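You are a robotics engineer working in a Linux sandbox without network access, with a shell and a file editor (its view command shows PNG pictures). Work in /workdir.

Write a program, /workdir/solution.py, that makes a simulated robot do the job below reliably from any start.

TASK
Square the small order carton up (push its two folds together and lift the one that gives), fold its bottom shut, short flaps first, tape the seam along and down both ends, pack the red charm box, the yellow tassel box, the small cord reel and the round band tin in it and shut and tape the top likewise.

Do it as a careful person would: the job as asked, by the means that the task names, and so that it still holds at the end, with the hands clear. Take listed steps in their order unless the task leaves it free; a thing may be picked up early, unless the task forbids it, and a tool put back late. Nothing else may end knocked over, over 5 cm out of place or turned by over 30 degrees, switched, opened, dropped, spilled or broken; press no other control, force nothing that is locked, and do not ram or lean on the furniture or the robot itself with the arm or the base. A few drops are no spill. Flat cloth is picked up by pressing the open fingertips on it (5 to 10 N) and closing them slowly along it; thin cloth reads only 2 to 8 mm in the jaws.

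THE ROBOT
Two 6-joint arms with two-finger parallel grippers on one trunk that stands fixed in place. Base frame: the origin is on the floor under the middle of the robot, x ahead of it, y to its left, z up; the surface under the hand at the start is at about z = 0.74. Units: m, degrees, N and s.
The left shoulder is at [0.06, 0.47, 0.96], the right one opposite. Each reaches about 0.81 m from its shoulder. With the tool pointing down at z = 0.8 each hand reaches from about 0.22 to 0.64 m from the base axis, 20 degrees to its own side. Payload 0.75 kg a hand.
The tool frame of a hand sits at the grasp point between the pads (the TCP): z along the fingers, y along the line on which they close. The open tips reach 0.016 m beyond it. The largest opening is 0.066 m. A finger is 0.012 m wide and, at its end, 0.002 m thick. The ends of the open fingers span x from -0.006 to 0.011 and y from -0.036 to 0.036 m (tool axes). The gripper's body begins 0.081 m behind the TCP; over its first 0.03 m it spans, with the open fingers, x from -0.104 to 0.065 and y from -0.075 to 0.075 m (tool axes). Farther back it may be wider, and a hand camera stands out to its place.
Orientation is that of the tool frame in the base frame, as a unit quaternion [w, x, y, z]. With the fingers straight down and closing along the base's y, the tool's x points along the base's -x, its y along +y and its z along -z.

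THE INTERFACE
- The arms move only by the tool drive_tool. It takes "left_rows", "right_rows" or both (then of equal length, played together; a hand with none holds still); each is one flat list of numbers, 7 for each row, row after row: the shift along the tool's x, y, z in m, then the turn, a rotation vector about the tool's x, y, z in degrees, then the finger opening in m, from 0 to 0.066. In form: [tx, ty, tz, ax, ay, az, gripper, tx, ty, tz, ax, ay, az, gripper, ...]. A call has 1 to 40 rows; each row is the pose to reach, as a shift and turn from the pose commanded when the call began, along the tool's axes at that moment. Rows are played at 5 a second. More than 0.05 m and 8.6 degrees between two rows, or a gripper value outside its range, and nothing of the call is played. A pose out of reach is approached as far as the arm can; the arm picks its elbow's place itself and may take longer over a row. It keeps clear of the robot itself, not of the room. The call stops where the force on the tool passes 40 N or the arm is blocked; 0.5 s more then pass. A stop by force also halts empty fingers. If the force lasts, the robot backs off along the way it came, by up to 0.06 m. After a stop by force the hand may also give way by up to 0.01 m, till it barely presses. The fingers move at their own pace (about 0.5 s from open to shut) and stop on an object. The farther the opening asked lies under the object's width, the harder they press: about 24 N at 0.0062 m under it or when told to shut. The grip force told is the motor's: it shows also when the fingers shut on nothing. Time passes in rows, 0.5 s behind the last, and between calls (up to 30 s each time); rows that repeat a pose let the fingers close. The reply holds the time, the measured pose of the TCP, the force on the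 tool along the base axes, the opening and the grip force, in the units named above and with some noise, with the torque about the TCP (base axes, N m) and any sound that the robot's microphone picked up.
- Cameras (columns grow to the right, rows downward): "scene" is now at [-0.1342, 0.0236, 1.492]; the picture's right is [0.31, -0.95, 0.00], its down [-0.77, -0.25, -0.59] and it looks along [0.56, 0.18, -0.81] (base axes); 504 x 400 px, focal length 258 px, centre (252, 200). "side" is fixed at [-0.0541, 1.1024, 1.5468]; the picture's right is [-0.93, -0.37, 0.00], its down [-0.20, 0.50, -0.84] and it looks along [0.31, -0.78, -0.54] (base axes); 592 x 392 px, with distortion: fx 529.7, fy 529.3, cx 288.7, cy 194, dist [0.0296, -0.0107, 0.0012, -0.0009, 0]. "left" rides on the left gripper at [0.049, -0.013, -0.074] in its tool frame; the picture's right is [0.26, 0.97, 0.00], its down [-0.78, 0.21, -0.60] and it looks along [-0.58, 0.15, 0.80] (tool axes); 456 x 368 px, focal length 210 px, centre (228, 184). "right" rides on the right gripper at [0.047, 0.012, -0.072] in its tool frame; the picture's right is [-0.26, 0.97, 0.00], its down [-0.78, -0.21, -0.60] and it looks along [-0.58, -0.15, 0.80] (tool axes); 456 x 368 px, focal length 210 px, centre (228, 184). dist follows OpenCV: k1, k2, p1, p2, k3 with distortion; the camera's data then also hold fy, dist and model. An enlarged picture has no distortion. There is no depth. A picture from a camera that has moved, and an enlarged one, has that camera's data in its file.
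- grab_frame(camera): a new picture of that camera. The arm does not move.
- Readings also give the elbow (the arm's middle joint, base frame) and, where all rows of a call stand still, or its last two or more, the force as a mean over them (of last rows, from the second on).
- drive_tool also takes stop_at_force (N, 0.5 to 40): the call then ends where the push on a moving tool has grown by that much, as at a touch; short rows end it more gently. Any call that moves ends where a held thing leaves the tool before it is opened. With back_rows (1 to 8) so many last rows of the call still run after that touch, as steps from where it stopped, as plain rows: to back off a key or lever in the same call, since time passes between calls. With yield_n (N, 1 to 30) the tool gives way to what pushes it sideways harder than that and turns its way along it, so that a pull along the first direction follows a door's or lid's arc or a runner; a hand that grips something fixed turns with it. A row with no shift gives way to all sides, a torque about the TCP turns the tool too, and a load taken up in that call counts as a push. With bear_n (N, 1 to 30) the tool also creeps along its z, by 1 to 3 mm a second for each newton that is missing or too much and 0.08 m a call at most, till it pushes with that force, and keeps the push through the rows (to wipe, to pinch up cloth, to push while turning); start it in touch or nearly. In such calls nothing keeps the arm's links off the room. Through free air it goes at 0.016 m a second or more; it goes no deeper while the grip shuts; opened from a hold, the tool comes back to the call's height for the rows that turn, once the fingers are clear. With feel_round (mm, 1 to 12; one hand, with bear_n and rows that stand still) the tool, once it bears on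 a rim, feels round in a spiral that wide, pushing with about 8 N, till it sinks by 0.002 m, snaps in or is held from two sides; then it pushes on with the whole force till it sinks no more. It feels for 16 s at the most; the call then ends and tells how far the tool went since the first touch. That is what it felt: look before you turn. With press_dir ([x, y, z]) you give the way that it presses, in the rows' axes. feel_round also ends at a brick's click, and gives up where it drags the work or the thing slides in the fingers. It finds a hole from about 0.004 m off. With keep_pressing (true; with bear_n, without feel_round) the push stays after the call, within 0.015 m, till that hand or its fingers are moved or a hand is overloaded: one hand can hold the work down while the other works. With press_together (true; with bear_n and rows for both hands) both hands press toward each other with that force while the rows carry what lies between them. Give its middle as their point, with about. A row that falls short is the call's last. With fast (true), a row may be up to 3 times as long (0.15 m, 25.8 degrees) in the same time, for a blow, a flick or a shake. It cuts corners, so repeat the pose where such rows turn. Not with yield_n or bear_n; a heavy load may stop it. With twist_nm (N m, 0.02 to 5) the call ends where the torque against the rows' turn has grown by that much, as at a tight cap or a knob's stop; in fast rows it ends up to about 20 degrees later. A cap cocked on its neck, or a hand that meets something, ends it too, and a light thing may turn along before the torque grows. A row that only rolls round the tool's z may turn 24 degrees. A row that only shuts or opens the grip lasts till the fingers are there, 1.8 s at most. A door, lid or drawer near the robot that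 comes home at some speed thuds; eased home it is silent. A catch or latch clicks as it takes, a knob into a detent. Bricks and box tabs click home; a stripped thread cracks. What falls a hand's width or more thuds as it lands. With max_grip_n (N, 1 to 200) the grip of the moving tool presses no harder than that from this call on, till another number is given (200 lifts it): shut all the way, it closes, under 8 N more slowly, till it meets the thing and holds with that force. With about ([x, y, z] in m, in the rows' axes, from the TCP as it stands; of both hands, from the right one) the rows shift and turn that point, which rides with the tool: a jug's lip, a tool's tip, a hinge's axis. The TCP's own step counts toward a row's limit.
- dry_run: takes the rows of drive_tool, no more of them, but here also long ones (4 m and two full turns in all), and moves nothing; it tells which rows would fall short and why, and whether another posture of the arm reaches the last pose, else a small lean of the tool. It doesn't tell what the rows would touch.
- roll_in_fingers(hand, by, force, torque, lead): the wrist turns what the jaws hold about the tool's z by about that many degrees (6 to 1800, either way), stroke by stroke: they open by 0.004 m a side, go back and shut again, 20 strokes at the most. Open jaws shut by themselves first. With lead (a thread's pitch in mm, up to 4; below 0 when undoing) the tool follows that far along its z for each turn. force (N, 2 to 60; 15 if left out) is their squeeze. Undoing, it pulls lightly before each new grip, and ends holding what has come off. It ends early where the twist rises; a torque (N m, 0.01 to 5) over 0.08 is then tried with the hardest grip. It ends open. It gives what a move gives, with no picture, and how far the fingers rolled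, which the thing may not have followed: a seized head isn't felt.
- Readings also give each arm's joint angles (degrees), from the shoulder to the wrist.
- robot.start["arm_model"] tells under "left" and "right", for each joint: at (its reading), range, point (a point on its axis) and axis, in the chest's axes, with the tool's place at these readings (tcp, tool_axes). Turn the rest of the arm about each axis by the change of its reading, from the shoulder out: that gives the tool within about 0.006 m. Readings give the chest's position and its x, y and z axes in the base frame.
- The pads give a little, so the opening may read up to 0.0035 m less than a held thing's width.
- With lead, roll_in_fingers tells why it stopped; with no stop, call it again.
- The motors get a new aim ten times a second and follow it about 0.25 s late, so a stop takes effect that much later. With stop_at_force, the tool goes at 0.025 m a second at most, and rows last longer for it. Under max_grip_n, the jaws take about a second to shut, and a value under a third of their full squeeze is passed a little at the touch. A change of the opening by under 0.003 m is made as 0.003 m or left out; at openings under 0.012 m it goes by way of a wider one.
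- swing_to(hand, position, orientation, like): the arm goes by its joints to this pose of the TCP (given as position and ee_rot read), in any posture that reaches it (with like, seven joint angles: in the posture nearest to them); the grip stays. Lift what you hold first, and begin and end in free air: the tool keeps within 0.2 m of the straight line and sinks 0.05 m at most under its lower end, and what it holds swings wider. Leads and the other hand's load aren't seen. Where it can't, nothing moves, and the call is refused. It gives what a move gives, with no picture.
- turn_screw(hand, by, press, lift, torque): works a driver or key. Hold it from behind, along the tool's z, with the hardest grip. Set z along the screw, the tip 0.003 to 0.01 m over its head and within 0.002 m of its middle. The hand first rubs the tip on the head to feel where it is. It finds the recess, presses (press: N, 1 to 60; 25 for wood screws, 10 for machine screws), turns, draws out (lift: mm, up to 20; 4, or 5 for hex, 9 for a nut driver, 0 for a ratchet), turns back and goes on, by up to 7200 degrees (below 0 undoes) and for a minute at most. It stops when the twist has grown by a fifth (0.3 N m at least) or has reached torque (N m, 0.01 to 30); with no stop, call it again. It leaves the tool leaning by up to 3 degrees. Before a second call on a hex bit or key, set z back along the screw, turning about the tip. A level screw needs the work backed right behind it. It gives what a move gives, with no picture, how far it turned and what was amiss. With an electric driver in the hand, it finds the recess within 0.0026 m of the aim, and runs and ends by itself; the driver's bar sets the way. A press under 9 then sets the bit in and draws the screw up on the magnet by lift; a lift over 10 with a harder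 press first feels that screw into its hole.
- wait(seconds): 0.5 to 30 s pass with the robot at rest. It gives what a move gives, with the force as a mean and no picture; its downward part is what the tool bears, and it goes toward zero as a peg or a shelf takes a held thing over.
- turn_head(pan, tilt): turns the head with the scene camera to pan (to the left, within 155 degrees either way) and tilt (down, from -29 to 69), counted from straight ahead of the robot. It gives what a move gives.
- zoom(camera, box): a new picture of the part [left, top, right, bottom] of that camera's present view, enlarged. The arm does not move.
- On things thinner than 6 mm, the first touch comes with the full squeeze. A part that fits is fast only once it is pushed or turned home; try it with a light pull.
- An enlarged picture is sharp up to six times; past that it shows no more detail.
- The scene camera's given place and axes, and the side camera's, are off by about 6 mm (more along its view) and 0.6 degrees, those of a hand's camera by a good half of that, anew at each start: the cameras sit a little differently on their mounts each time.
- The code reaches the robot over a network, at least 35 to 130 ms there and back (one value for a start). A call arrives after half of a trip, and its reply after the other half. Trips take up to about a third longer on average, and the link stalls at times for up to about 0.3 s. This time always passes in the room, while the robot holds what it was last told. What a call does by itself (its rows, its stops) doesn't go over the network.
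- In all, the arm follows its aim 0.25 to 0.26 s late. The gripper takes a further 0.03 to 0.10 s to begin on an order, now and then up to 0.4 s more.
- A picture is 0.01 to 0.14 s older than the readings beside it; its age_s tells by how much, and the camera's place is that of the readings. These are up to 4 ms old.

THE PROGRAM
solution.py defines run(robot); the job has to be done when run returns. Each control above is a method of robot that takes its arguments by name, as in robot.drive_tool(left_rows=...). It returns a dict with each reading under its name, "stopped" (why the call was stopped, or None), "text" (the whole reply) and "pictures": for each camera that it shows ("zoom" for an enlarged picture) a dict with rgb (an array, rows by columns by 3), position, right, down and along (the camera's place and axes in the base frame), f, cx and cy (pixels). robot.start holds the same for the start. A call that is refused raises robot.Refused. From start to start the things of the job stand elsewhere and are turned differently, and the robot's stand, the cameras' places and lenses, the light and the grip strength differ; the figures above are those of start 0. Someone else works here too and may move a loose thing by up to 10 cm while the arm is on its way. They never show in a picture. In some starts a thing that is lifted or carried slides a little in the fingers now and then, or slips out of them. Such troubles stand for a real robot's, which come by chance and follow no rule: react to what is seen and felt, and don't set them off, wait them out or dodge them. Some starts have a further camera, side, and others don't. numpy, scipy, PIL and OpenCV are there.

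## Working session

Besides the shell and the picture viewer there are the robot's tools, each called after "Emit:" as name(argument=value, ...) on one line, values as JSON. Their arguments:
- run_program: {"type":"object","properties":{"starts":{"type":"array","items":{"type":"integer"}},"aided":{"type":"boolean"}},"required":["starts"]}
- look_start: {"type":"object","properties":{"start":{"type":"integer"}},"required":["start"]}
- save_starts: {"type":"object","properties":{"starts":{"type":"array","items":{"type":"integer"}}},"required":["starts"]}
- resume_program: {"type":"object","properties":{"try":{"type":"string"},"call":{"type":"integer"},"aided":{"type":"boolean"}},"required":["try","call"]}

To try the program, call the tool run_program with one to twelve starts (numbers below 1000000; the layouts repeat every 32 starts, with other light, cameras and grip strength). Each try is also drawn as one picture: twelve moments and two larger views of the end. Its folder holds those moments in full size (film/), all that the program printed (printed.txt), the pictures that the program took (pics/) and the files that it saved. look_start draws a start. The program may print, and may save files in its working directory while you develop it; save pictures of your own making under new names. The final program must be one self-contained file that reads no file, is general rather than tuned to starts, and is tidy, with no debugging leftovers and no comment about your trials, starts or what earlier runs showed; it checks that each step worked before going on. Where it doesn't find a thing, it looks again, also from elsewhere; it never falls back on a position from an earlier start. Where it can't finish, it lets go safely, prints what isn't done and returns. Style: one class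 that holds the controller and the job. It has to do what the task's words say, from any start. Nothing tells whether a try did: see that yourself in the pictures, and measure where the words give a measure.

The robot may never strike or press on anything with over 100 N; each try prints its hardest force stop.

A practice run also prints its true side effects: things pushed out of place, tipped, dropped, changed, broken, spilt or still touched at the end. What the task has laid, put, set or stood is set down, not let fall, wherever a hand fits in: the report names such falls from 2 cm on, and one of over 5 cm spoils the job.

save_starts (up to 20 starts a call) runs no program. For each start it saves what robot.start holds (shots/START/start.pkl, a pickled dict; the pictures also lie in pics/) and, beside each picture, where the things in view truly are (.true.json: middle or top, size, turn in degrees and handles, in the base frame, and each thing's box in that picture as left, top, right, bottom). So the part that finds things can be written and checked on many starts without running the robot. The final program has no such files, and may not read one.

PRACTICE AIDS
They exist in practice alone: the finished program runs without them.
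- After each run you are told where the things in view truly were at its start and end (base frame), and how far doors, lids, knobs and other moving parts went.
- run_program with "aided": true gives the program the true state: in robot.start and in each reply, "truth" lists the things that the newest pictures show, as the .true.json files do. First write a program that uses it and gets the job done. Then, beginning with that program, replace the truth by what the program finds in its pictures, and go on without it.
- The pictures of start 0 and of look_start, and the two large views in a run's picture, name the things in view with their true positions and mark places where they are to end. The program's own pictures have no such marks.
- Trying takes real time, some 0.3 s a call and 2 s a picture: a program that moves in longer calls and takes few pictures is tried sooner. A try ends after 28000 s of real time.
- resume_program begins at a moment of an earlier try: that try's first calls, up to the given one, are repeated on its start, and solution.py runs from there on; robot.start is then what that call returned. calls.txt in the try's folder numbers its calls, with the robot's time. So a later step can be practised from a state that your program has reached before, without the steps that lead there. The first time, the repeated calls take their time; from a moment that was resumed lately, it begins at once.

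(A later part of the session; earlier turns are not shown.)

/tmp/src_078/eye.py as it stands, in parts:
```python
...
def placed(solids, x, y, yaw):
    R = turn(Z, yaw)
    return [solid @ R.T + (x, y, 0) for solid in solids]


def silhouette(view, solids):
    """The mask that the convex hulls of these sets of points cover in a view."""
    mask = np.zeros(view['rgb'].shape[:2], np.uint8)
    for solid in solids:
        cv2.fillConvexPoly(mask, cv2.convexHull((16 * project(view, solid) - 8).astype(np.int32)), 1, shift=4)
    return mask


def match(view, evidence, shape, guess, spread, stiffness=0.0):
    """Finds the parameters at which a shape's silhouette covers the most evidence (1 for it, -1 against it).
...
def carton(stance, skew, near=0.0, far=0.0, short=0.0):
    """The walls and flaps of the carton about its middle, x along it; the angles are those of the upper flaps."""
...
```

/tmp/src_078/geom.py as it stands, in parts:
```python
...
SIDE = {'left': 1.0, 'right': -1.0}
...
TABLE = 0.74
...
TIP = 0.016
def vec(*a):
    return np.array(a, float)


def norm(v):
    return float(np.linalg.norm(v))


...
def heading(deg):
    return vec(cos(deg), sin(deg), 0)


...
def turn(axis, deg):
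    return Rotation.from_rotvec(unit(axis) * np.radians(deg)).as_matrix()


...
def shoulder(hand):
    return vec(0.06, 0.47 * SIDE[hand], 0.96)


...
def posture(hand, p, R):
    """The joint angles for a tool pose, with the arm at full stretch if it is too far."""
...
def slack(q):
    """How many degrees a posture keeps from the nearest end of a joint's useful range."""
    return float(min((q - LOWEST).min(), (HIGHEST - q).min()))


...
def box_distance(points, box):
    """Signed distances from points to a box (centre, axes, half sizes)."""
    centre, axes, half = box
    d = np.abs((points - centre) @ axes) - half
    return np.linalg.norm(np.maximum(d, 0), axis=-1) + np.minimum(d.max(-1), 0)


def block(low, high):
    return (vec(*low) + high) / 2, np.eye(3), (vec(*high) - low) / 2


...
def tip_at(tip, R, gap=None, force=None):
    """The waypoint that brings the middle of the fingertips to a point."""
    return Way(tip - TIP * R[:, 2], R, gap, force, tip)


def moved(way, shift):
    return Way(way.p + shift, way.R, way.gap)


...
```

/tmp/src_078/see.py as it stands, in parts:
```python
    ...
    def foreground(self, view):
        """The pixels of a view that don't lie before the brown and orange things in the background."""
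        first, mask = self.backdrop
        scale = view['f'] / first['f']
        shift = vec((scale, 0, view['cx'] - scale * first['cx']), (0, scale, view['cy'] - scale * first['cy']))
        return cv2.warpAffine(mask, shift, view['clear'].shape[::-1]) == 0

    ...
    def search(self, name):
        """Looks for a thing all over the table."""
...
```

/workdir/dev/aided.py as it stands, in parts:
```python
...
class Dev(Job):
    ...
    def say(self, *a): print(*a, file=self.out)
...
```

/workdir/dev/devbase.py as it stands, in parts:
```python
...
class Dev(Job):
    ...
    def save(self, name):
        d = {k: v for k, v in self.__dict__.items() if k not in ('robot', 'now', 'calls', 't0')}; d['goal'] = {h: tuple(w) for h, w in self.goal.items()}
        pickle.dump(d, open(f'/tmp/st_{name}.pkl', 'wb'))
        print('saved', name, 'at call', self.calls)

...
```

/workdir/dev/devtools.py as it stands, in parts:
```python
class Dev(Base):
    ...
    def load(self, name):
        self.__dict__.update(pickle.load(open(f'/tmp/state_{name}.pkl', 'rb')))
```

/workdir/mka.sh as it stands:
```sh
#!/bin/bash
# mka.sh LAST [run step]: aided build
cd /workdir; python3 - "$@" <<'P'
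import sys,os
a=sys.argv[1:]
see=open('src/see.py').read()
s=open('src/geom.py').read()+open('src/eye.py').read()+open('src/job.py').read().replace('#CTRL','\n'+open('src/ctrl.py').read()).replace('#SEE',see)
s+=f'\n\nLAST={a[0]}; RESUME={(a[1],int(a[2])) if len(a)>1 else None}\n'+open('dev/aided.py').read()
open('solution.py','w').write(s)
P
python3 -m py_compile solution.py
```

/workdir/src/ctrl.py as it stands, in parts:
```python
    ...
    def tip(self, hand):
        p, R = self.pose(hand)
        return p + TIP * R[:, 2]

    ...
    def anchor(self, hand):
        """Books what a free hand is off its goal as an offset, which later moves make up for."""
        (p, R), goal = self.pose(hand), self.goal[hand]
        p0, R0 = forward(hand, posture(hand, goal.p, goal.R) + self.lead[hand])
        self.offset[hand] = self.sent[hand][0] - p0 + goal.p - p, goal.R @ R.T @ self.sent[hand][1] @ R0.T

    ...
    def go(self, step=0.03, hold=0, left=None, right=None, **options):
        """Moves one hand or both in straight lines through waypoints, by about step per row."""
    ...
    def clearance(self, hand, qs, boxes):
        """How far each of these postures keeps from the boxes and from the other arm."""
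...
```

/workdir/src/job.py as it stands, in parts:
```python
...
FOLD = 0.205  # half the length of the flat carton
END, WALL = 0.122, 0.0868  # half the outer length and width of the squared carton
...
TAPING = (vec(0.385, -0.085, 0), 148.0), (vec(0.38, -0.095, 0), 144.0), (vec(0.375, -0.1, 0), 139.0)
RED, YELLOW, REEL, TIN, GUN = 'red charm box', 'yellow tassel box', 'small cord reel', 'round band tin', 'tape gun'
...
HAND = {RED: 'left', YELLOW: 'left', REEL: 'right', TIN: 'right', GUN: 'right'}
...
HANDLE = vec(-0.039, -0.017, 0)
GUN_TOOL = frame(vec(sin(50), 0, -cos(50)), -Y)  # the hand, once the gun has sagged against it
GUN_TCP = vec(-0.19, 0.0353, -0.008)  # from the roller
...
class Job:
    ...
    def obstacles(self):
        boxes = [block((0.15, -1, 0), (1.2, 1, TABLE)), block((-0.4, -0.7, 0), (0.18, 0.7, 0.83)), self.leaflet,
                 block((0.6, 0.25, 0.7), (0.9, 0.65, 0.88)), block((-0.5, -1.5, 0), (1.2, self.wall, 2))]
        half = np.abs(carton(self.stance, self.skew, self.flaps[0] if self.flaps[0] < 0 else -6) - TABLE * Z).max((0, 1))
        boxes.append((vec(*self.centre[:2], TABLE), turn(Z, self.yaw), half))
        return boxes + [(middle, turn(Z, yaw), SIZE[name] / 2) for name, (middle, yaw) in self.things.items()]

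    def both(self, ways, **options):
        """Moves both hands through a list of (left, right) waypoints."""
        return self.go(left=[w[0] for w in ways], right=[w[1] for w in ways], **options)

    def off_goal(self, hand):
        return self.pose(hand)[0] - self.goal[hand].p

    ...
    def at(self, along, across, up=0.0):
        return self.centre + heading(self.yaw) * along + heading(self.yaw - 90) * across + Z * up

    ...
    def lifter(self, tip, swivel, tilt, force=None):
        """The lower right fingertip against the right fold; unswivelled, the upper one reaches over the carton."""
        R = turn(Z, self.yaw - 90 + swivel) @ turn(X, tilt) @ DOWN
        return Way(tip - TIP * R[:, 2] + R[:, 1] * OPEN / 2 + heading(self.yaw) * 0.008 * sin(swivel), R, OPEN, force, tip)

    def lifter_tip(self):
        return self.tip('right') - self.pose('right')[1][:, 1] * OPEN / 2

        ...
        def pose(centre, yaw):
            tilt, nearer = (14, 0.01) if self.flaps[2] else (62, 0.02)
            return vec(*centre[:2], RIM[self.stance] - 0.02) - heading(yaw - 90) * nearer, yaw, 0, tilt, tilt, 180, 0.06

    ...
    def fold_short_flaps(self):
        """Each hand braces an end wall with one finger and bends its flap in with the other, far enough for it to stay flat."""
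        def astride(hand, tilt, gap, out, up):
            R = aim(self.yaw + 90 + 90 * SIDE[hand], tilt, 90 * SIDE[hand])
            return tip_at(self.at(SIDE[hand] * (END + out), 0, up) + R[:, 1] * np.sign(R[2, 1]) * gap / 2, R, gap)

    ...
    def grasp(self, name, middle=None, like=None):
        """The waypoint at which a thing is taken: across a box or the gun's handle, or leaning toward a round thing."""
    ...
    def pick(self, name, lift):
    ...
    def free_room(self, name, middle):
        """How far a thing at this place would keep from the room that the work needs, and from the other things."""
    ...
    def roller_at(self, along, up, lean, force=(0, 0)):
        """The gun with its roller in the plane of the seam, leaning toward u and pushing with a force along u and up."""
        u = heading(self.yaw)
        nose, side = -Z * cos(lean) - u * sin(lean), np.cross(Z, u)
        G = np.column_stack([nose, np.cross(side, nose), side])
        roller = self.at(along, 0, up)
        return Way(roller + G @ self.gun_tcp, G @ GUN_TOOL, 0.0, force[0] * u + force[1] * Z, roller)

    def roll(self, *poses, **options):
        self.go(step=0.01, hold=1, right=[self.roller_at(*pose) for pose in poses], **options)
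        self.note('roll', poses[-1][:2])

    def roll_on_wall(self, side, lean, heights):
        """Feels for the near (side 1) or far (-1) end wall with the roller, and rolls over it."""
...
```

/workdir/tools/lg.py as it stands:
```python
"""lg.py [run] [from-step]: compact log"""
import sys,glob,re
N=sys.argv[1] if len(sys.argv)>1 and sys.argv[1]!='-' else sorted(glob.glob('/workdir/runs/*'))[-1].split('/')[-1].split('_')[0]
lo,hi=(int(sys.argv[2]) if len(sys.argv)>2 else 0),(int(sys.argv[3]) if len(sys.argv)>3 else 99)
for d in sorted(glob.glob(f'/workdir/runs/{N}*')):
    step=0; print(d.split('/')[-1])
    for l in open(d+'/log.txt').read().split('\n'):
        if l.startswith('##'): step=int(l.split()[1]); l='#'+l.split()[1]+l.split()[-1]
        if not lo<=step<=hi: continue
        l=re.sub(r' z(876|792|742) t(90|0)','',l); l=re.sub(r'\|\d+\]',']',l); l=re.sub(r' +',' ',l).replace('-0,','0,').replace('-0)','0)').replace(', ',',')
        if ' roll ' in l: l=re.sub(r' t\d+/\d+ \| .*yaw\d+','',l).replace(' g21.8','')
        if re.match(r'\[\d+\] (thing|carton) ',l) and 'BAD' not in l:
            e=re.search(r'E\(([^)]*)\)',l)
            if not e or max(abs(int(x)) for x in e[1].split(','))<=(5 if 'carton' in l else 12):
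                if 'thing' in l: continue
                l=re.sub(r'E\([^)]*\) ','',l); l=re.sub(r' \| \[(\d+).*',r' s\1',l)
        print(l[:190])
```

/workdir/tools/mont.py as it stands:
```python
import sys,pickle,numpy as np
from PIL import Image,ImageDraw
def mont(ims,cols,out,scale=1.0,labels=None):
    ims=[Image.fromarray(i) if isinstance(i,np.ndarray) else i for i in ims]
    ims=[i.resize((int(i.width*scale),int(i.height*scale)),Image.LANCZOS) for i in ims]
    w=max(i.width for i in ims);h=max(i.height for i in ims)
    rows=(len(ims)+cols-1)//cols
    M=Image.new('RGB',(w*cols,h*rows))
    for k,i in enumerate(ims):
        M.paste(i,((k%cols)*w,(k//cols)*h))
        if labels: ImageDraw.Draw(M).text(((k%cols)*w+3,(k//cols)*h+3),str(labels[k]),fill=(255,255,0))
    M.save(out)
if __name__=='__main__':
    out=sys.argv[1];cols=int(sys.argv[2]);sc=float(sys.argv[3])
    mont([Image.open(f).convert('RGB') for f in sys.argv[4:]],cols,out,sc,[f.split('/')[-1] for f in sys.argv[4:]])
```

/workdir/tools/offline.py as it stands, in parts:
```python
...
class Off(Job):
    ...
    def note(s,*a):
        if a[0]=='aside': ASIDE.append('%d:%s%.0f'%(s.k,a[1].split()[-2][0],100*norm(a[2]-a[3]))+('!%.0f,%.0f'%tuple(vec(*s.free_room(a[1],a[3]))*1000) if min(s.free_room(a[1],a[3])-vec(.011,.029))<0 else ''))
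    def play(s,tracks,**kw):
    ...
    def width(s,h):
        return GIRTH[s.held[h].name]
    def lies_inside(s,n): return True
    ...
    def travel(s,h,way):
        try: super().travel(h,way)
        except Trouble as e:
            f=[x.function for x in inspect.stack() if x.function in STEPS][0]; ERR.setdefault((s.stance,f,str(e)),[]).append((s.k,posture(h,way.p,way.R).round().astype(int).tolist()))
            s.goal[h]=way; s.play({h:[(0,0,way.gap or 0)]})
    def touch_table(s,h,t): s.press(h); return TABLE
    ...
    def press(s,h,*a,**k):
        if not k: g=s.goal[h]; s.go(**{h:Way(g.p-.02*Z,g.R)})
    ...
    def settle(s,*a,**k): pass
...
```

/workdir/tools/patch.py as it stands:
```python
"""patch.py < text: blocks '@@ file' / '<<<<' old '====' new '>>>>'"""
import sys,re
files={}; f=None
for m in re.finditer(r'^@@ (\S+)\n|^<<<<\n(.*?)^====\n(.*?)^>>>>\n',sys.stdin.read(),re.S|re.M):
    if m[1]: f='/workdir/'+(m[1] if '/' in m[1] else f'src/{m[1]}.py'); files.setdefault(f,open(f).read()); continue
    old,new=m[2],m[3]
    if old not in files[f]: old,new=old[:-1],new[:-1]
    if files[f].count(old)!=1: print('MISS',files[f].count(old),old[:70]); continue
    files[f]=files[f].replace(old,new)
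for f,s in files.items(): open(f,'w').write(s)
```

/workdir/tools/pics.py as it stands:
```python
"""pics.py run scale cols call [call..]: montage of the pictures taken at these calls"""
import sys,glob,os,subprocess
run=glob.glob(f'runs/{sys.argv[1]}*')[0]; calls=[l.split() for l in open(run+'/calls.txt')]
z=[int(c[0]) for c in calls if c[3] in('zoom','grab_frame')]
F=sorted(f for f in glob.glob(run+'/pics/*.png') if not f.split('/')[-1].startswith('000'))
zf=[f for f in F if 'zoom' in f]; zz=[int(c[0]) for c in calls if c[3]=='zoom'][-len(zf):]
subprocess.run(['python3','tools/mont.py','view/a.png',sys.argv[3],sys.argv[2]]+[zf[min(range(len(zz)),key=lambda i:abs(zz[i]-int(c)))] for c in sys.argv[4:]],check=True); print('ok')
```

View /workdir/view/a.png

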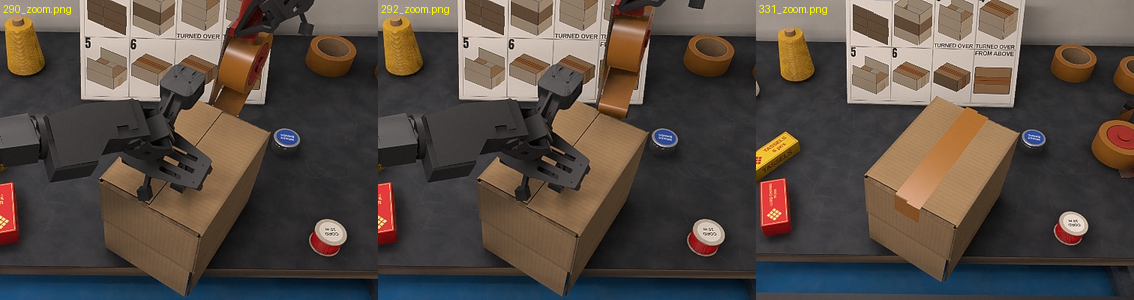

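```bash
cd /workdir && cat > tools/lat.py <<'P'
import glob,re,sys
for d in sorted(sum([glob.glob(f'/workdir/runs/{a}*') for a in sys.argv[1:]],[])):
    try: L=open(d+'/log.txt').read().split('\n')
    except: continue
    out=''
    for l in L:
        m=re.match(r'\s+roller \[(-?\d+),(-?\d+),(-?\d+)\]',l)
        if m: est=int(m[3]); out=f'{d[14:]:12} est{est:3d}:'
        m=re.search(r'roll (\S+) read\((-?\d+),(-?\d+),(-?\d+)\).* gun\((-?\d+),(-?\d+),(-?\d+)\) t(\d+)/(\d+).*d\((-?\d+),(-?\d+)\)',l)
        if m and out and m[1].split(',')[1] in ('-60','-8','0','8','-65'):
            out+=f' {m[3]}/{m[7]}/{int(m[8])-int(m[9])}/{m[11]}'
        if 'taped' in l and out:
            v=eval(l.split('taped')[1]); out+=' '+''.join('#' if x>10 else '.' for x in v)
            if len(v)==2 or min(v)<=10: print(out); out=''
P
python3 tools/lat.py 075 078 079 | cut -c1-150; grep -m3 " roll " runs/079_start18/log.txt
```

```text
075_start3   est  1: 8/2/0/2 -2/1/-4/-2 5/4/-1/2 6/4/-2/3 12/5/-4/-1 -1/13/3/-1 ############# ..
075_start3   est -5: 7/-2/1/1 7/-2/-2/1 3/2/-1/2 2/2/-1/2 9/3/-4/-1 2/10/5/0 ############# ##
075_start3   est -5: 1/-2/1/5 -3/-1/1/5 2/-1/1/5 7/-1/0/5 6/1/-2/5 -3/3/-1/5 ############# ##
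078_start11  est -3: 8/-0/0/1 8/2/-1/1 1/1/0/1 3/2/-1/1 5/3/-2/-2 1/9/6/-2 ############# ..
078_start11  est  0: 9/0/-1/0 6/2/-8/0 6/8/-4/1 7/7/-3/1 10/9/-4/-3 1/25/-3/-2 ############# ..
078_start11  est  1: 10/1/-2/-1 9/6/-3/-1 4/7/-3/-1 5/9/-4/-1 9/9/-4/-1 14/22/-1/-1 ############# ..
078_start11  est  1: 11/-0/-1/-1 11/6/-3/-1 3/8/-3/-1 6/8/-3/-1 10/11/-5/-2 15/23/-3/-2 ############# ..
078_start13  est-17: 9/-4/3/1 -3/-4/4/-1 7/-4/4/1 7/-5/4/1 0/-5/3/-0 1/-3/2/-1 ############# ##
078_start7   est-22: 10/-7/5/0 4/-7/4/1 8/-6/4/1 6/-7/4/1 -1/-6/4/0 1/-4/4/-1 ############# ##
079_start11  est -2: 9/-1/0/-0 3/-1/-4/-0 3/2/-1/1 6/3/-2/1 8/5/-2/-1 4/12/4/-4 ############# ..
079_start11  est -4: 12/-3/1/-0 0/-2/-4/-0 5/2/-1/1 4/2/-1/1 11/5/-3/-2 4/13/2/-3 ############# ..
079_start11  est -5: 12/-3/1/-1 4/-1/-6/-1 3/1/-1/-1 3/2/-1/-1 12/5/-3/-1 5/14/2/-2 ############# ..
079_start11  est -1: 11/-1/0/0 6/2/-8/0 3/7/-3/0 3/7/-3/0 13/9/-3/-1 2/18/5/-3 ############# ..
079_start13  est-15: 3/-3/2/1 -5/-3/3/-1 4/-3/3/1 6/-5/3/1 -3/-3/1/-2 4/-0/1/-4 ############# ##
079_start13  est -5: 1/-3/0/4 ############# ##
079_start18  est-10: 7/-2/1/3 13/1/1/3 -0/1/1/3 3/4/-2/3 3/9/-5/-1 4/15/1/-1 #..####......
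079_start18  est-10: 8/-2/1/1 6/-1/-1/2 -1/2/0/2 3/4/-2/2 -6/8/-3/-1 5/24/-5/-1 #..####......
079_start18  est -9: 9/-1/1/1 3/0/-3/1 4/4/0/2 6/5/-2/2 -7/9/-4/-2 3/25/-2/-1 #######......
079_start18  est-10: 8/-2/1/2 -1/-0/-4/1 5/3/1/2 9/5/-1/2 -5/9/-2/-3 6/20/4/-1 #######......
[236] roll -134,-60 read(-123,7,-49) F(-6,-3,-6) g24.4 gun(-15,4,-2) t92/91 | wall89 L96 N90 F90 R91 d(-2,3) yaw145 z877 t90 rip
[238] roll -123,-8 read(-63,13,9) F(1,-1,-5) g21.8 gun(-10,-2,1) t92/91 | wall89 L96 N90 F90 R92 d(-2,3) yaw145 z876 t90 snap
[240] roll -106,36 read(-111,-1,39) F(-3,4,-2) g21.8 gun(-7,-2,2) t91/90 | wall89 L96 N90 F90 R92 d(-2,3) yaw145 z876 t90
```

```bash
cd /workdir && sed -n 115,121p runs/079_start7/calls.txt | cut -c1-200; grep -h "shorts bent" runs/07[5-9]*/log.txt | sed 's/.*bent ://; s/ d(.*//; s/ F-*[01] N-*[0-9]*//' | cut -c1-110; python3 tools/pics.py 079_start7 1.0 2 115 120
```

```text
115 166.1 s zoom
116 168.5 s drive_tool
117 170.3 s drive_tool
118 172.5 s drive_tool
119 174.8 s drive_tool
120 174.9 s zoom
121 187.5 s wait
 L e(1,0,4) F(0,-1,3) g21 R e(2,0,5) F(0,-1,1) g22 | wall92 R156 L152
 L e(11,8,3) F(0,1,2) g66 R e(14,1,15) F(-1,1,-6) g22 | wall88 R158 L86 F0 pitch-15
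 L e(-4,-2,2) F(-2,0,-0) g18 R e(-1,6,9) F(-1,1,-1) g21 | wall88 R157 L161 pitch-7
 L e(-1,0,0) F(-1,2,-0) g21 R e(2,-2,6) F(-1,-2,-2) g22 | wall89 L159 R157 pitch-4
 L e(6,3,1) F(0,0,2) g66 R e(-0,-0,-1) F(5,4,-1) g22 | wall88 R158 L89 F-0
 L e(2,0,6) F(1,0,3) g19 R e(2,-2,7) F(-0,0,-1) g21 | wall87 R157 L153 pitch-6
 L e(0,0,0) F(-0,-1,0) g20 R e(0,0,0) F(1,2,-2) g22 | wall88 R157 L160 pitch-6
 L e(2,-3,10) F(2,-1,-1) g30 R e(2,1,12) F(3,2,4) g32 | wall89 L137 R134
 L e(6,2,2) F(-0,0,2) g64 R e(2,-1,-1) F(4,2,-0) g22 | wall88 R158 L90 F0
 L e(-2,-4,5) F(2,-4,2) g21 R e(-1,1,6) F(2,0,2) g23 | wall88 L158 R148
 L e(0,-1,8) F(-0,-0,1) g19 R e(10,-2,25) F(-2,-2,7) g21 | wall87 L150 R125
ok
```

View /workdir/view/a.png

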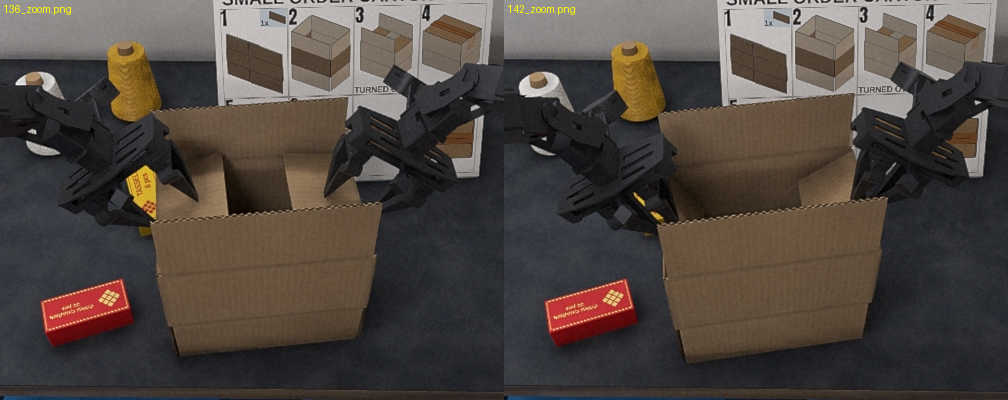

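```bash
cd /workdir && grep -hE "at tape|roller|gun centre|TROUBLE|thud" runs/079_start13/log.txt | sed 's/L e.*R e/R e/' | cut -c1-130; python3 tools/lg.py 079_start13 1 1 | cut -c1-130 | head -12; grep -h "taped \[[0-9]*\]$" runs/079_start13/log.txt | tr -d '\n'
```

```text
!TROUBLE the red charm box is not in the hand
[241|368] at tape: R e(1,2,-0) F(-2,0,1) g44 gunyaw-1/-1.0 tool-10
   roller [-6,1,-15] [4,2,1] 0.05
   gun centre off -8,-3,-4
!TROUBLE the round band tin is not in the hand
[544|921] at tape: R e(1,3,1) F(-2,1,2) g44 gunyaw-14/-14.0 tool-20
   roller [23,-35,-14] [1,2,-2] 0.09
   gun centre off -4,-3,-3
!TROUBLE the tape gun does not lie in the hand as it should
[580|985] at tape: R e(2,3,2) F(-2,1,1) g44 gunyaw-21/-21.0 tool-24
   roller [9,-14,-5] [3,-1,3] 0.07
   gun centre off -5,-3,-3
079_start13
#1@37
[38] aside charm [0.388,0.304,0.758] [0.383,0.33,0.758]: item-tcp(-61,-85,370) t0
[48] at charm: L e(1,-1,2) F(0,0,1) g66 item-tcp(4,-2,11) t0
[51] gripped charm: L e(1,0,0) F(0,0,7) g51 item-tcp(4,-4,9) t0
 STOP 52 in row 6 (left hand): the held thing left the tool l3,-1,1 F1,-1,-1
!TROUBLE the red charm box is not in the hand
[54] carton 2% s4
[57] aside charm [0.39,0.302,0.758] [0.383,0.33,0.758]: item-tcp(-57,-101,365) t0
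[66] at charm: L e(0,1,-1) F(0,0,1) g66 item-tcp(4,-4,8) t0
[69] gripped charm: L e(-1,1,-2) F(1,0,4) g51 item-tcp(3,-4,7) t0
[78] aside band [0.448,-0.24,0.755] [0.473,-0.28,0.755]: item-tcp(-110,156,372) t0
   taped [440]   taped [174]   taped [0]   taped [72]   taped [194]
```

```bash
cd /workdir && python3 - <<'P'
import pickle
L=pickle.load(open('dev/layouts.pkl','rb')); B=pickle.load(open('dev/back.pkl','rb'))
print([(k,round(float(B[k]),2)) for k in range(32) if k!=27 and B[k]<.66])
for k in range(32):
    t=L[k][0].get('carton leaflet')
    if t and k<14: print(k,round(float(B[k]),3),{a:b for a,b in t.items() if a in('centre','size','yaw','tilt')})
print([(k,L[k][0]['red tape gun']['centre'][:2]) for k in range(32) if 'red tape gun' in L[k][0] and L[k][0]['red tape gun']['centre'][1]>-.42])
P
grep -n "def match" -A22 src/eye.py | cut -c1-160
```

```text
[(7, 0.6), (8, 0.64), (13, 0.59), (16, 0.59), (17, 0.64), (23, 0.66), (25, 0.64), (26, 0.65)]
1 0.675 {'centre': [0.766, 0.05, 0.873], 'size': [0.42, 0.193, 0.265], 'yaw': -90.0, 'tilt': 0}
7 0.6 {'centre': [0.71, -0.103, 0.873], 'size': [0.42, 0.193, 0.265], 'yaw': -86.0, 'tilt': 0}
10 0.665 {'centre': [0.781, -0.12, 0.873], 'size': [0.42, 0.193, 0.265], 'yaw': -79.0, 'tilt': 0}
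[(1, [0.411, -0.338]), (3, [0.511, -0.388]), (9, [0.411, -0.338]), (12, [0.472, -0.382]), (14, [0.511, -0.338]), (20, [0.411, -0.338]), (21, [0.411, -0.388])]
64:def match(view, evidence, shape, guess, spread, stiffness=0.0):
65-    """Finds the parameters at which a shape's silhouette covers the most evidence (1 for it, -1 against it).
66-
67-    Returns them with the share of the telling pixels in and round the silhouette that contradict it."""
68-    guess, spread, evidence = vec(*guess), vec(*spread), evidence.astype(np.float32)
69-
70-    def cost(x):
71-        mask = silhouette(view, shape(*guess + x * spread))
72-        return stiffness * x @ x - cv2.mean(evidence, mask)[0] * cv2.countNonZero(mask)
73-
74-    x = np.zeros(len(guess))
75-    for size in (1, -0.4, 0.15):
76-        simplex = x + size * np.eye(len(x) + 1, len(x))
77-        x = minimize(cost, x, method='Nelder-Mead', options={'initial_simplex': simplex, 'xatol': 0.01, 'fatol': 5}).x
78-    mask = silhouette(view, shape(*guess + x * spread))
79-    near = cv2.dilate(mask, np.ones((15, 15))) > 0
80-    wrong = ((evidence * (2.0 * mask - 1) < 0) & near).sum()
81-    return guess + x * spread, (wrong + 1) / (((evidence > 0) & near).sum() + wrong + 1)
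82-
83-
84-def blobs(mask, thinnest=3):
85-    """The pixels of each connected patch of a mask, the largest first."""
86-    count, labels = cv2.connectedComponents(cv2.morphologyEx(mask.astype(np.uint8), cv2.MORPH_OPEN, np.ones((thinnest, thinnest))))
```

```bash
cd /workdir && python3 tools/patch.py <<'P'
@@ job
<<<<
(vec(0.385, -0.085, 0), 148.0), (vec(0.38, -0.095, 0), 144.0), (vec(0.375, -0.1, 0), 139.0)
====
(vec(0.375, -0.1, 0), 139.0), (vec(0.38, -0.095, 0), 144.0), (vec(0.385, -0.085, 0), 148.0)
>>>>
<<<<
            self.press(hand, 4, rows=11)
====
            self.press(hand, 5, rows=12)
>>>>
<<<<
-7 - self.yaw)
====
-2 - self.yaw)
>>>>
<<<<
        fence, ram = self.goal['left']._replace(at=self.tip('left')), moved(self.goal['right'], 0.04 * u)._replace(at=self.lifter_tip() + 0.04 * u)
        self.both([(fence._replace(force=-push * u - 7 * Z), ram._replace(force=push * u - 3 * Z)) for push in range(0, 14, 2)], step=0.005, hold=3)
====
        fence, ram = self.goal['left']._replace(at=self.tip('left')), moved(self.goal['right'], 0.003 * Z)  # a fingertip that drags digs in
        self.both([(fence, ram)] + [(fence._replace(force=-push * u - 7 * Z), tip_at(ram.p + TIP * ram.R[:, 2] + 0.04 * u, ram.R, None, push * u))
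                                    for push in range(0, 14, 2)], step=0.005, hold=3)
>>>>
<<<<
            for gap in (0.045, 0.02):
                for _ in range(2):
                    if self.go(step=0.008, hold=4, **{hand: astride(hand, 28, gap, 0.003, -0.05) for hand in free}):
                        break
====
            for gap in (0.045, 0.045, 0.02, 0.02, 0.02, 0.02):
                done = self.go(step=0.008, hold=4, **{hand: astride(hand, 28, gap, 0.003, -0.05) for hand in free})
                high = [hand for hand in free if self.off_goal(hand)[2] > 0.007]
                if done and not high and max(map(self.width, free)) < 0.025:
                    break
                for hand in high:
                    self.anchor(hand)
>>>>
<<<<
        start, tilt = (0, 70) if self.stance == 'bottom' else (-50, 55)
====
        if self.failures:
            self.fold_short_flaps()
        start, tilt = (0, 70) if self.stance == 'bottom' else (-50, 55)
>>>>
<<<<
        self.taping, self.gun_tcp = TAPING[0], GUN_TCP
====
        self.taping, self.gun_tcp, self.gun_rest = TAPING[0], GUN_TCP, None
>>>>
<<<<
        roller = self.at(along, 0, up)
====
        aside = np.interp(along, [-END, END], [0.001, 0.009]) + (0, 0.009, -0.009, 0.016, 0)[self.failures]  # the gun gives toward the near side
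        roller = self.at(along, aside, up)
>>>>
<<<<
        self.settle('right')
        self.roll(*[(side * (END + 0.004), heights[0], lean)] * 2, (side * (END + 0.012), heights[0], lean, force))
        p, R = self.pose('right')
        along, aside, _ = (p - R @ GUN_TOOL.T @ self.gun_tcp - self.centre) @ turn(Z, self.yaw)
        self.offset['right'] = self.offset['right'][0] - aside * heading(self.yaw + 90), self.offset['right'][1]
====
        self.settle('right')
        self.roll(*[(side * (END + 0.004), heights[0], lean)] * 2, (side * (END + 0.012), heights[0], lean, force))
        p, R = self.pose('right')
        along = (p - R @ GUN_TOOL.T @ self.gun_tcp - self.centre) @ heading(self.yaw)
>>>>
<<<<
then draws the gun away to part it."""
====
then draws the gun away to part it."""
        def feasible(lean):
            q = posture('right', *self.roller_at(-END - 0.012, -0.02, lean)[:2])
            return slack(q) >= 0 and self.clearance('right', q, [self.leaflet])[0] > -0.05

>>>>
<<<<
        self.go(right=[self.roller_at(-0.152, 0, 0), self.roller_at(-0.15, -0.06, -5)])
        self.roll_on_wall(-1, -4, (-0.06, -0.008))
        self.roll((-0.134, 0.02, 0, (3, 0)), (-0.13, 0.04, 3), (-0.106, 0.036, 3))
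====
        lean = next(filter(feasible, range(-35, -10, 5)), -10)  # the farther the gun leans out, the harder the grip lets it press
        self.go(right=[self.roller_at(-0.152, 0, lean / 2), self.roller_at(-0.15, -0.06, lean)])
        self.roll_on_wall(-1, lean, (-0.06, -0.012))
        self.roll((-0.132, 0.004, 0.8 * lean, (5, 0)), (-0.134, 0.02, lean / 2, (2, 0)), (-0.13, 0.04, 3), (-0.106, 0.036, 3))
>>>>
<<<<
(-0.025, 0.008, 0), bearing=-6 * Z)
====
(-0.025, 0.008, 0), bearing=-7.5 * Z)
>>>>
<<<<
(0.126, 20)]], bearing=-6 * Z)
====
(0.126, 20)]], bearing=-7.5 * Z)
>>>>
<<<<
        self.pick(GUN, 0.17)
====
        self.pick(GUN, 0.17)
        if not self.gun_rest or not self.failures and norm(self.held['right'].place[0] - self.gun_rest.place[0]) > 0.04:
            self.gun_rest = self.held['right']
        self.held['right'] = self.gun_rest
>>>>
@@ see
<<<<
        if doubt < 0.08:
====
        if doubt < 0.1:
>>>>
<<<<
        return doubt < 0.08
====
        return doubt < 0.1
>>>>
<<<<
        evidence = (own & self.foreground(view)) - 1.0
====
        box = silhouette(view, placed(carton(self.stance, 90, *self.flaps), *self.centre[:2], self.yaw))
        evidence = (own & self.foreground(view) & (cv2.dilate(box, np.ones((9, 9))) == 0)) - 1.0
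>>>>
@@ dev/aided.py
<<<<
        if tag == 'fit':
====
        if tag == 'lean': return self.say('   lean', *a)
        if tag == 'fit':
>>>>
P
sed -i "s/^        self.go(right=\[self.roller_at(-0.152, 0, lean \/ 2)/        self.note('lean', lean)\n&/" src/job.py
sed -i "s/        if a\[0\]=='aside': ASIDE/        if a[0]=='lean' and a[1]>-35: ASIDE.append('%d:%s%d@%d'%(s.k,s.stance[0],a[1],s.yaw))\n        if a[0]=='aside' and min(s.free_room(a[1],a[3])-vec(.011,.029))<0: ASIDE/" tools/offline.py
./mka.sh 99; (for k in "0 1 2 3 4 5 6 7" "8 9 10 11 12 13 14 15" "16 17 18 19 20 21 22 23" "24 25 26 28 29 30 31"; do timeout 550 python3 tools/offline.py $k > /tmp/off_${k%% *}.txt 2>&1 & done; wait); cat /tmp/off_*.txt | grep -E "@|TROUBLE|lay_tape|no free|cannot|q[1-6]=" | cut -c1-190
```

```text
(no output)
```

```bash
cd /workdir && nproc; wc -l /tmp/off_*.txt | tail -1; export OMP_NUM_THREADS=1 OPENBLAS_NUM_THREADS=1; time timeout 560 python3 tools/offline.py 1 7 8 9 12 13 14 16 20 2>&1 | grep -E "@|TROUBLE|lay_tape|no free|cannot|q[1-6]=|Error" | cut -c1-190
```

```text
2
  48 total
AttributeError: 'NoneType' object has no attribute 'name'
real	0m7.526s
user	0m7.149s
sys	0m0.121s
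```

```bash
cd /workdir && sed -i "s/return GIRTH\[s.held\[h\].name\]/return GIRTH[s.held[h].name] if s.held[h] else .02/" tools/offline.py; export OMP_NUM_THREADS=1 OPENBLAS_NUM_THREADS=1; timeout 570 python3 tools/offline.py > /tmp/off.txt 2>&1; grep -E "@|TROUBLE|lay_tape|no free|cannot|q[1-6]=|Error" /tmp/off.txt | cut -c1-420
```

```text
('lying', 'make_room', 'the right hand has no free way') 4 [(1, [-26, -5, 158, 65, 33, -129]), (9, [-26, -5, 158, 65, 33, -129])]
('bottom', 'put_back', 'the right hand has no free way') 1 [(4, [40, -17, 135, -22, 55, -121])]
('top', 'put_back', 'the right hand has no free way') 1 [(4, [40, -17, 135, -22, 55, -121])]
('bottom', 'lay_tape', 'the right hand has no free way') 1 [(7, [27, 8, 69, 12, 64, -26])]
('lying', 'make_room', 'the left hand cannot reach its place') 1 [(10, [-32, 72, 12, 0, 96, -44])]
l:park/t l q3=-5(10)[-30,58,23,0,98,-40]
l:square r q5=-1(10)[18,25,123,-16,11,113] q6=-2(17)[50,16,121,-33,33,-174]
b:pick r q5=1(18)[14,12,149,-103,13,-61] plat=-7(4) band=1(16) cord=-17(21)
b:lay_tape/t r leaf=7(10)
b:lay_tape r arms=-8(0) leaf=-15(7)
b:put_down r q5=0(18)[14,11,148,-94,12,-71] plat=-6(4) band=1(16) cord=-17(21)
t:pick r q5=1(18)[14,12,149,-103,13,-61] plat=-7(4) tape=4(8)
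t:lay_tape r arms=-8(0) leaf=-16(7)
t:put_down r q5=0(18)[14,11,148,-94,12,-71] plat=-6(4)
l:put_down l q3=-4(10)[-32,69,24,0,97,-44]
```

```bash
cd /workdir && python3 - <<'P'
import pickle,numpy as np
L=pickle.load(open('dev/layouts.pkl','rb')); B=pickle.load(open('dev/back.pkl','rb'))
for k in (1,9,4,10,21,16,18,8,30):
    T=L[k][0]; a,b=np.array(T['left wall']['centre']),np.array(T['back wall']['centre'])
    print(k,'c',((.17*a+.24*b)/.41)[:2].round(2),round(np.degrees(np.arctan2(*(a-b)[1::-1]))),'B%.2f'%B[k],*[f"{n.split()[-2][:3]}({T[n]['centre'][0]:.2f},{T[n]['centre'][1]:.2f},{T[n]['yaw']:.0f})" for n in ('red charm box','yellow tassel box','small cord reel','round band tin','red tape gun') if n in T])
P
grep -E " (pick|put_down|park|square|make_room)|:(pick|put_down|square|slide|turn_over|stand_up)" /tmp/off.txt | cut -c1-150; head -1 /tmp/off.txt
```

```text
1 c [0.38 0.05] 90 B0.68 cha(0.34,0.33,79) tas(0.46,0.32,41) cor(0.29,-0.21,142) ban(0.40,-0.23,-90) tap(0.41,-0.34,5)
9 c [0.38 0.05] 90 B0.67 cha(0.35,0.45,-88) tas(0.45,0.33,96) cor(0.29,-0.22,-178) ban(0.41,-0.20,-73) tap(0.41,-0.34,5)
4 c [0.31 0.07] 98 B0.67 cha(0.31,0.37,0) tas(0.54,0.37,-102) cor(0.36,-0.20,77) ban(0.51,-0.18,-79)
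10 c [ 0.41 -0.13] 95 B0.67 cha(0.38,0.22,102) tas(0.55,0.15,12) cor(0.36,-0.38,-7) ban(0.46,-0.38,-67) tap(0.56,-0.52,5)
21 c [0.38 0.  ] 90 B0.69 cha(0.31,0.35,-11) tas(0.47,0.31,-64) cor(0.50,-0.25,-64) ban(0.37,-0.25,-72) tap(0.41,-0.39,5)
16 c [0.39 0.08] 96 B0.59 cha(0.33,0.38,-144) tas(0.54,0.35,-11) cor(0.29,-0.21,17) ban(0.43,-0.17,161)
18 c [ 0.37 -0.03] 100 B0.67 cha(0.32,0.23,165) tas(0.60,0.17,-22) cor(0.35,-0.27,-73) ban(0.48,-0.27,123)
8 c [ 0.43 -0.  ] 91 B0.64 cha(0.37,0.32,68) tas(0.53,0.28,-175) cor(0.64,-0.32,-107) ban(0.40,-0.29,-64)
30 c [0.42 0.04] 112 B0.70 cha(0.35,0.41,-108) tas(0.61,0.36,-176) cor(0.34,-0.27,-12) ban(0.64,-0.13,96)
l:pick r plat=-7(20) tape=-28(13)
l:put_down r plat=2(0) cord=12(21)
l:square l char=-1(26) tass=3(17)
l:square r q5=-1(10)[18,25,123,-16,11,113] q6=-2(17)[50,16,121,-33,33,-174]
b:stand_up r tape=11(16)
b:pick r q5=1(18)[14,12,149,-103,13,-61] plat=-7(4) band=1(16) cord=-17(21)
b:put_down r q5=0(18)[14,11,148,-94,12,-71] plat=-6(4) band=1(16) cord=-17(21)
b:turn_over l char=-5(6)
b:turn_over r tape=-1(0)
t:turn_over l char=-9(6)
t:turn_over r tape=7(28)
t:pick/t l leaf=6(16)
t:pick l leaf=3(18)
t:pick r q5=1(18)[14,12,149,-103,13,-61] plat=-7(4) tape=4(8)
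t:put_down r q5=0(18)[14,11,148,-94,12,-71] plat=-6(4)
l:put_down l q3=-4(10)[-32,69,24,0,97,-44]
21:c25!235,27
```

```bash
cd /workdir && python3 - <<'P'
import json,glob,numpy as np
for k in range(32):
  for f in glob.glob(f'shots/{k}/**/*scene.true.json',recursive=True):
    t=json.load(open(f)); t=t if isinstance(t,list) else t.get('things',t)
    c=json.load(open(f.replace('.true','')))
    for x in t:
        if 'leaflet' in x['name'] and k<11:
            print(k,x['centre'],x['yaw'],x['box'],{a:np.round(b,2).tolist() for a,b in c.items() if a in('position','along')})
P
python3 -c "
from PIL import Image
im=Image.open('/workdir/start0/pics/000_side.png'); im.crop((100,20,400,220)).save('/workdir/view/a.png')"
```

```text
1 [0.766, 0.05, 0.873] -90.0 [185, 129, 276, 195] {'position': [-0.12, -0.0, 1.5], 'along': [0.7, -0.02, -0.72]}
7 [0.71, -0.103, 0.873] -86.0 [254, 168, 338, 227] {'position': [-0.12, 0.01, 1.51], 'along': [0.76, 0.1, -0.65]}
10 [0.781, -0.12, 0.873] -79.0 [171, 115, 256, 194] {'position': [-0.13, -0.02, 1.5], 'along': [0.64, -0.19, -0.75]}
```

View /workdir/view/a.png

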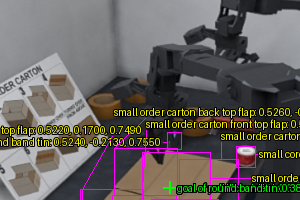

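```bash
cd /workdir && python3 tools/patch.py <<'P'
@@ job
<<<<
        self.leaflet = block((0.6, -0.45, 0.7), (1.0, 0.35, 1.05))
====
        self.leaflet = easel(0.6, -0.45, 0.35)
>>>>
<<<<
class Job:
====
def easel(foot, right, left):
    """The box round a board that leans back from its foot at this x."""
    return vec(foot, (right + left) / 2, TABLE) + turn(Y, 14) @ (0.15, 0, 0.1), turn(Y, 14), vec(0.15, (left - right) / 2, 0.2)


class Job:
>>>>
<<<<
        others.append((self.centre, turn(Z, self.yaw), vec(FOLD - 0.015, 0.125, 1)))
====
        gun, gun_yaw = self.things[GUN]
        others += [(self.centre, turn(Z, self.yaw), vec(FOLD - 0.015, 0.125, 1)), (gun + turn(Z, gun_yaw) @ HANDLE, turn(Z, gun_yaw), vec(0.1, 0.07, 1)),
                   (self.leaflet[0], self.leaflet[1], self.leaflet[2] + 0.02)]
>>>>
<<<<
        farthest = min(self.leaflet[0][0] - self.leaflet[2][0] - 0.06, 0.59)
====
>>>>
<<<<
            places = [vec(x, y, middle[2]) for x in np.arange(self.edge + 0.05, farthest, 0.01)
                      for y in np.arange(0.1, 0.5, 0.01) * np.sign(middle[1] - self.centre[1])]
            place = max(places, key=lambda p: min(0, *(self.free_room(name, p) - vec(0.012, 0.03))) - 0.02 * norm(p - middle))
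            hand, there = HAND[name], self.grasp(name, place)
====
            hand = HAND[name]
            places = [vec(x, y, middle[2]) for x in np.arange(self.edge + 0.05, 0.6, 0.01) for y in np.arange(0.1, 0.52, 0.01) * SIDE[hand]
                      if 0.27 < norm(vec(x, y) - shoulder(hand)[:2]) < 0.57]
            place = max(places, key=lambda p: min(0, *(self.free_room(name, p) - vec(0.012, 0.03))) - 0.02 * norm(p - middle))
            there = self.grasp(name, place)
>>>>
<<<<
[self.leaflet])[0] > -0.05
====
[self.leaflet])[0] > -0.015
>>>>
<<<<
return min(0.025, roll, box_distance(place + 0.9 * Z - 0.27 * heading(yaw), self.leaflet))
====
return min(0.015, roll, box_distance(place + 0.9 * Z - 0.27 * heading(yaw), self.leaflet))
>>>>
<<<<
-2 - self.yaw)
====
-2 - self.yaw, self.yaw - 190)
>>>>
@@ see
<<<<
block((foot[:, 0].min() + 0.015, foot[:, 1].min() - 0.02, 0.7), (1.0, foot[:, 1].max() + 0.02, 1.05))
====
easel(foot[:, 0].min(), foot[:, 1].min() - 0.02, foot[:, 1].max() + 0.02)
>>>>
@@ tools/offline.py
<<<<
s.leaflet=block((BACK[s.k]+.015,s.centre[1]-.22,.7),(1,s.centre[1]+.25,1.05))
====
s.leaflet=easel(BACK[s.k],s.centre[1]-.22,s.centre[1]+.25)
>>>>
<<<<
min(s.centre[1]-.39,-.33),.769]
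====
min(s.centre[1]-.39,-.33),.769] if s.k not in(4,18) else [.56,-.44,.769]
>>>>
P
export OMP_NUM_THREADS=1 OPENBLAS_NUM_THREADS=1; timeout 570 python3 tools/offline.py > /tmp/off.txt 2>&1; cut -c1-220 /tmp/off.txt; ./mka.sh 99
```

```text
2:b3!9,33 2:c13!14,28 20:b7!9,35
('bottom', 'lay_tape', 'the right hand has no free way') 1 [(7, [27, 8, 69, 12, 64, -26])]
l:pick r plat=-7(20) tape=-28(13)
l:make_room/t r tape=-3(13)
l:put_down r plat=6(2) cord=12(23) tape=1(13)
l:square l char=-1(26) tass=3(17)
l:square r q5=-1(10)[18,25,123,-16,11,113] q6=-2(17)[50,16,121,-33,33,-174]
b:stand_up r tape=11(16)
b:pick r band=-29(16) cord=-11(23)
b:lay_tape r arms=-8(0)
b:put_down r band=-29(16) cord=-11(23)
b:turn_over l char=-5(6)
b:turn_over r tape=-1(0)
t:turn_over l char=-9(6)
t:turn_over r tape=7(28)
t:pick l leaf=10(16)
t:pick r plat=7(2) tape=3(13)
t:lay_tape r arms=-8(0) leaf=-5(7)
```

```bash
cd /workdir && python3 tools/patch.py <<'P'
@@ job
<<<<
        swivel = max(-85, -2 - self.yaw, self.yaw - 190)
====
        swivel = next((s for s in range(-85, -45, 4) if 0 < posture('right', *self.lifter(self.at(0.03 - FOLD, 0), s, 22)[:2])[5] < 166), -45)
>>>>
P
cat > /tmp/dbg.py <<'P'
import re
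s=open('tools/offline.py').read().replace("except Trouble as e:\n            f=","except Trouble as e:\n            q0,q1=posture(h,*s.goal[h][:2]),posture(h,way.p,way.R); print(s.yaw,q0.round(),[[round(1000*s.clearance(h,q,b)[0]) for b in [[]]+[[x] for x in s.obstacles()]] for q in (q0,q1)])\n            f=")
exec(s)
P
python3 /tmp/dbg.py 7 17 10 11 2>&1 | cut -c1-220 | grep -E "^1|square"
```

```text
139.0 [-11. -10. 129.  21.  42. 144.] [[325, 82, 171, 155, 325, 14, 143, 325, 325, 132, 102], [150, 150, 150, 92, 150, 103, -7, 150, 150, 150, 150]]
l:square l char=3(10) tass=3(17)
l:square r q5=-1(10)[18,25,123,-16,11,113] q6=-1(17)[45,20,134,-58,12,173]
```

```bash
cd /workdir && ./mka.sh 99
```

```text
(no output)
```

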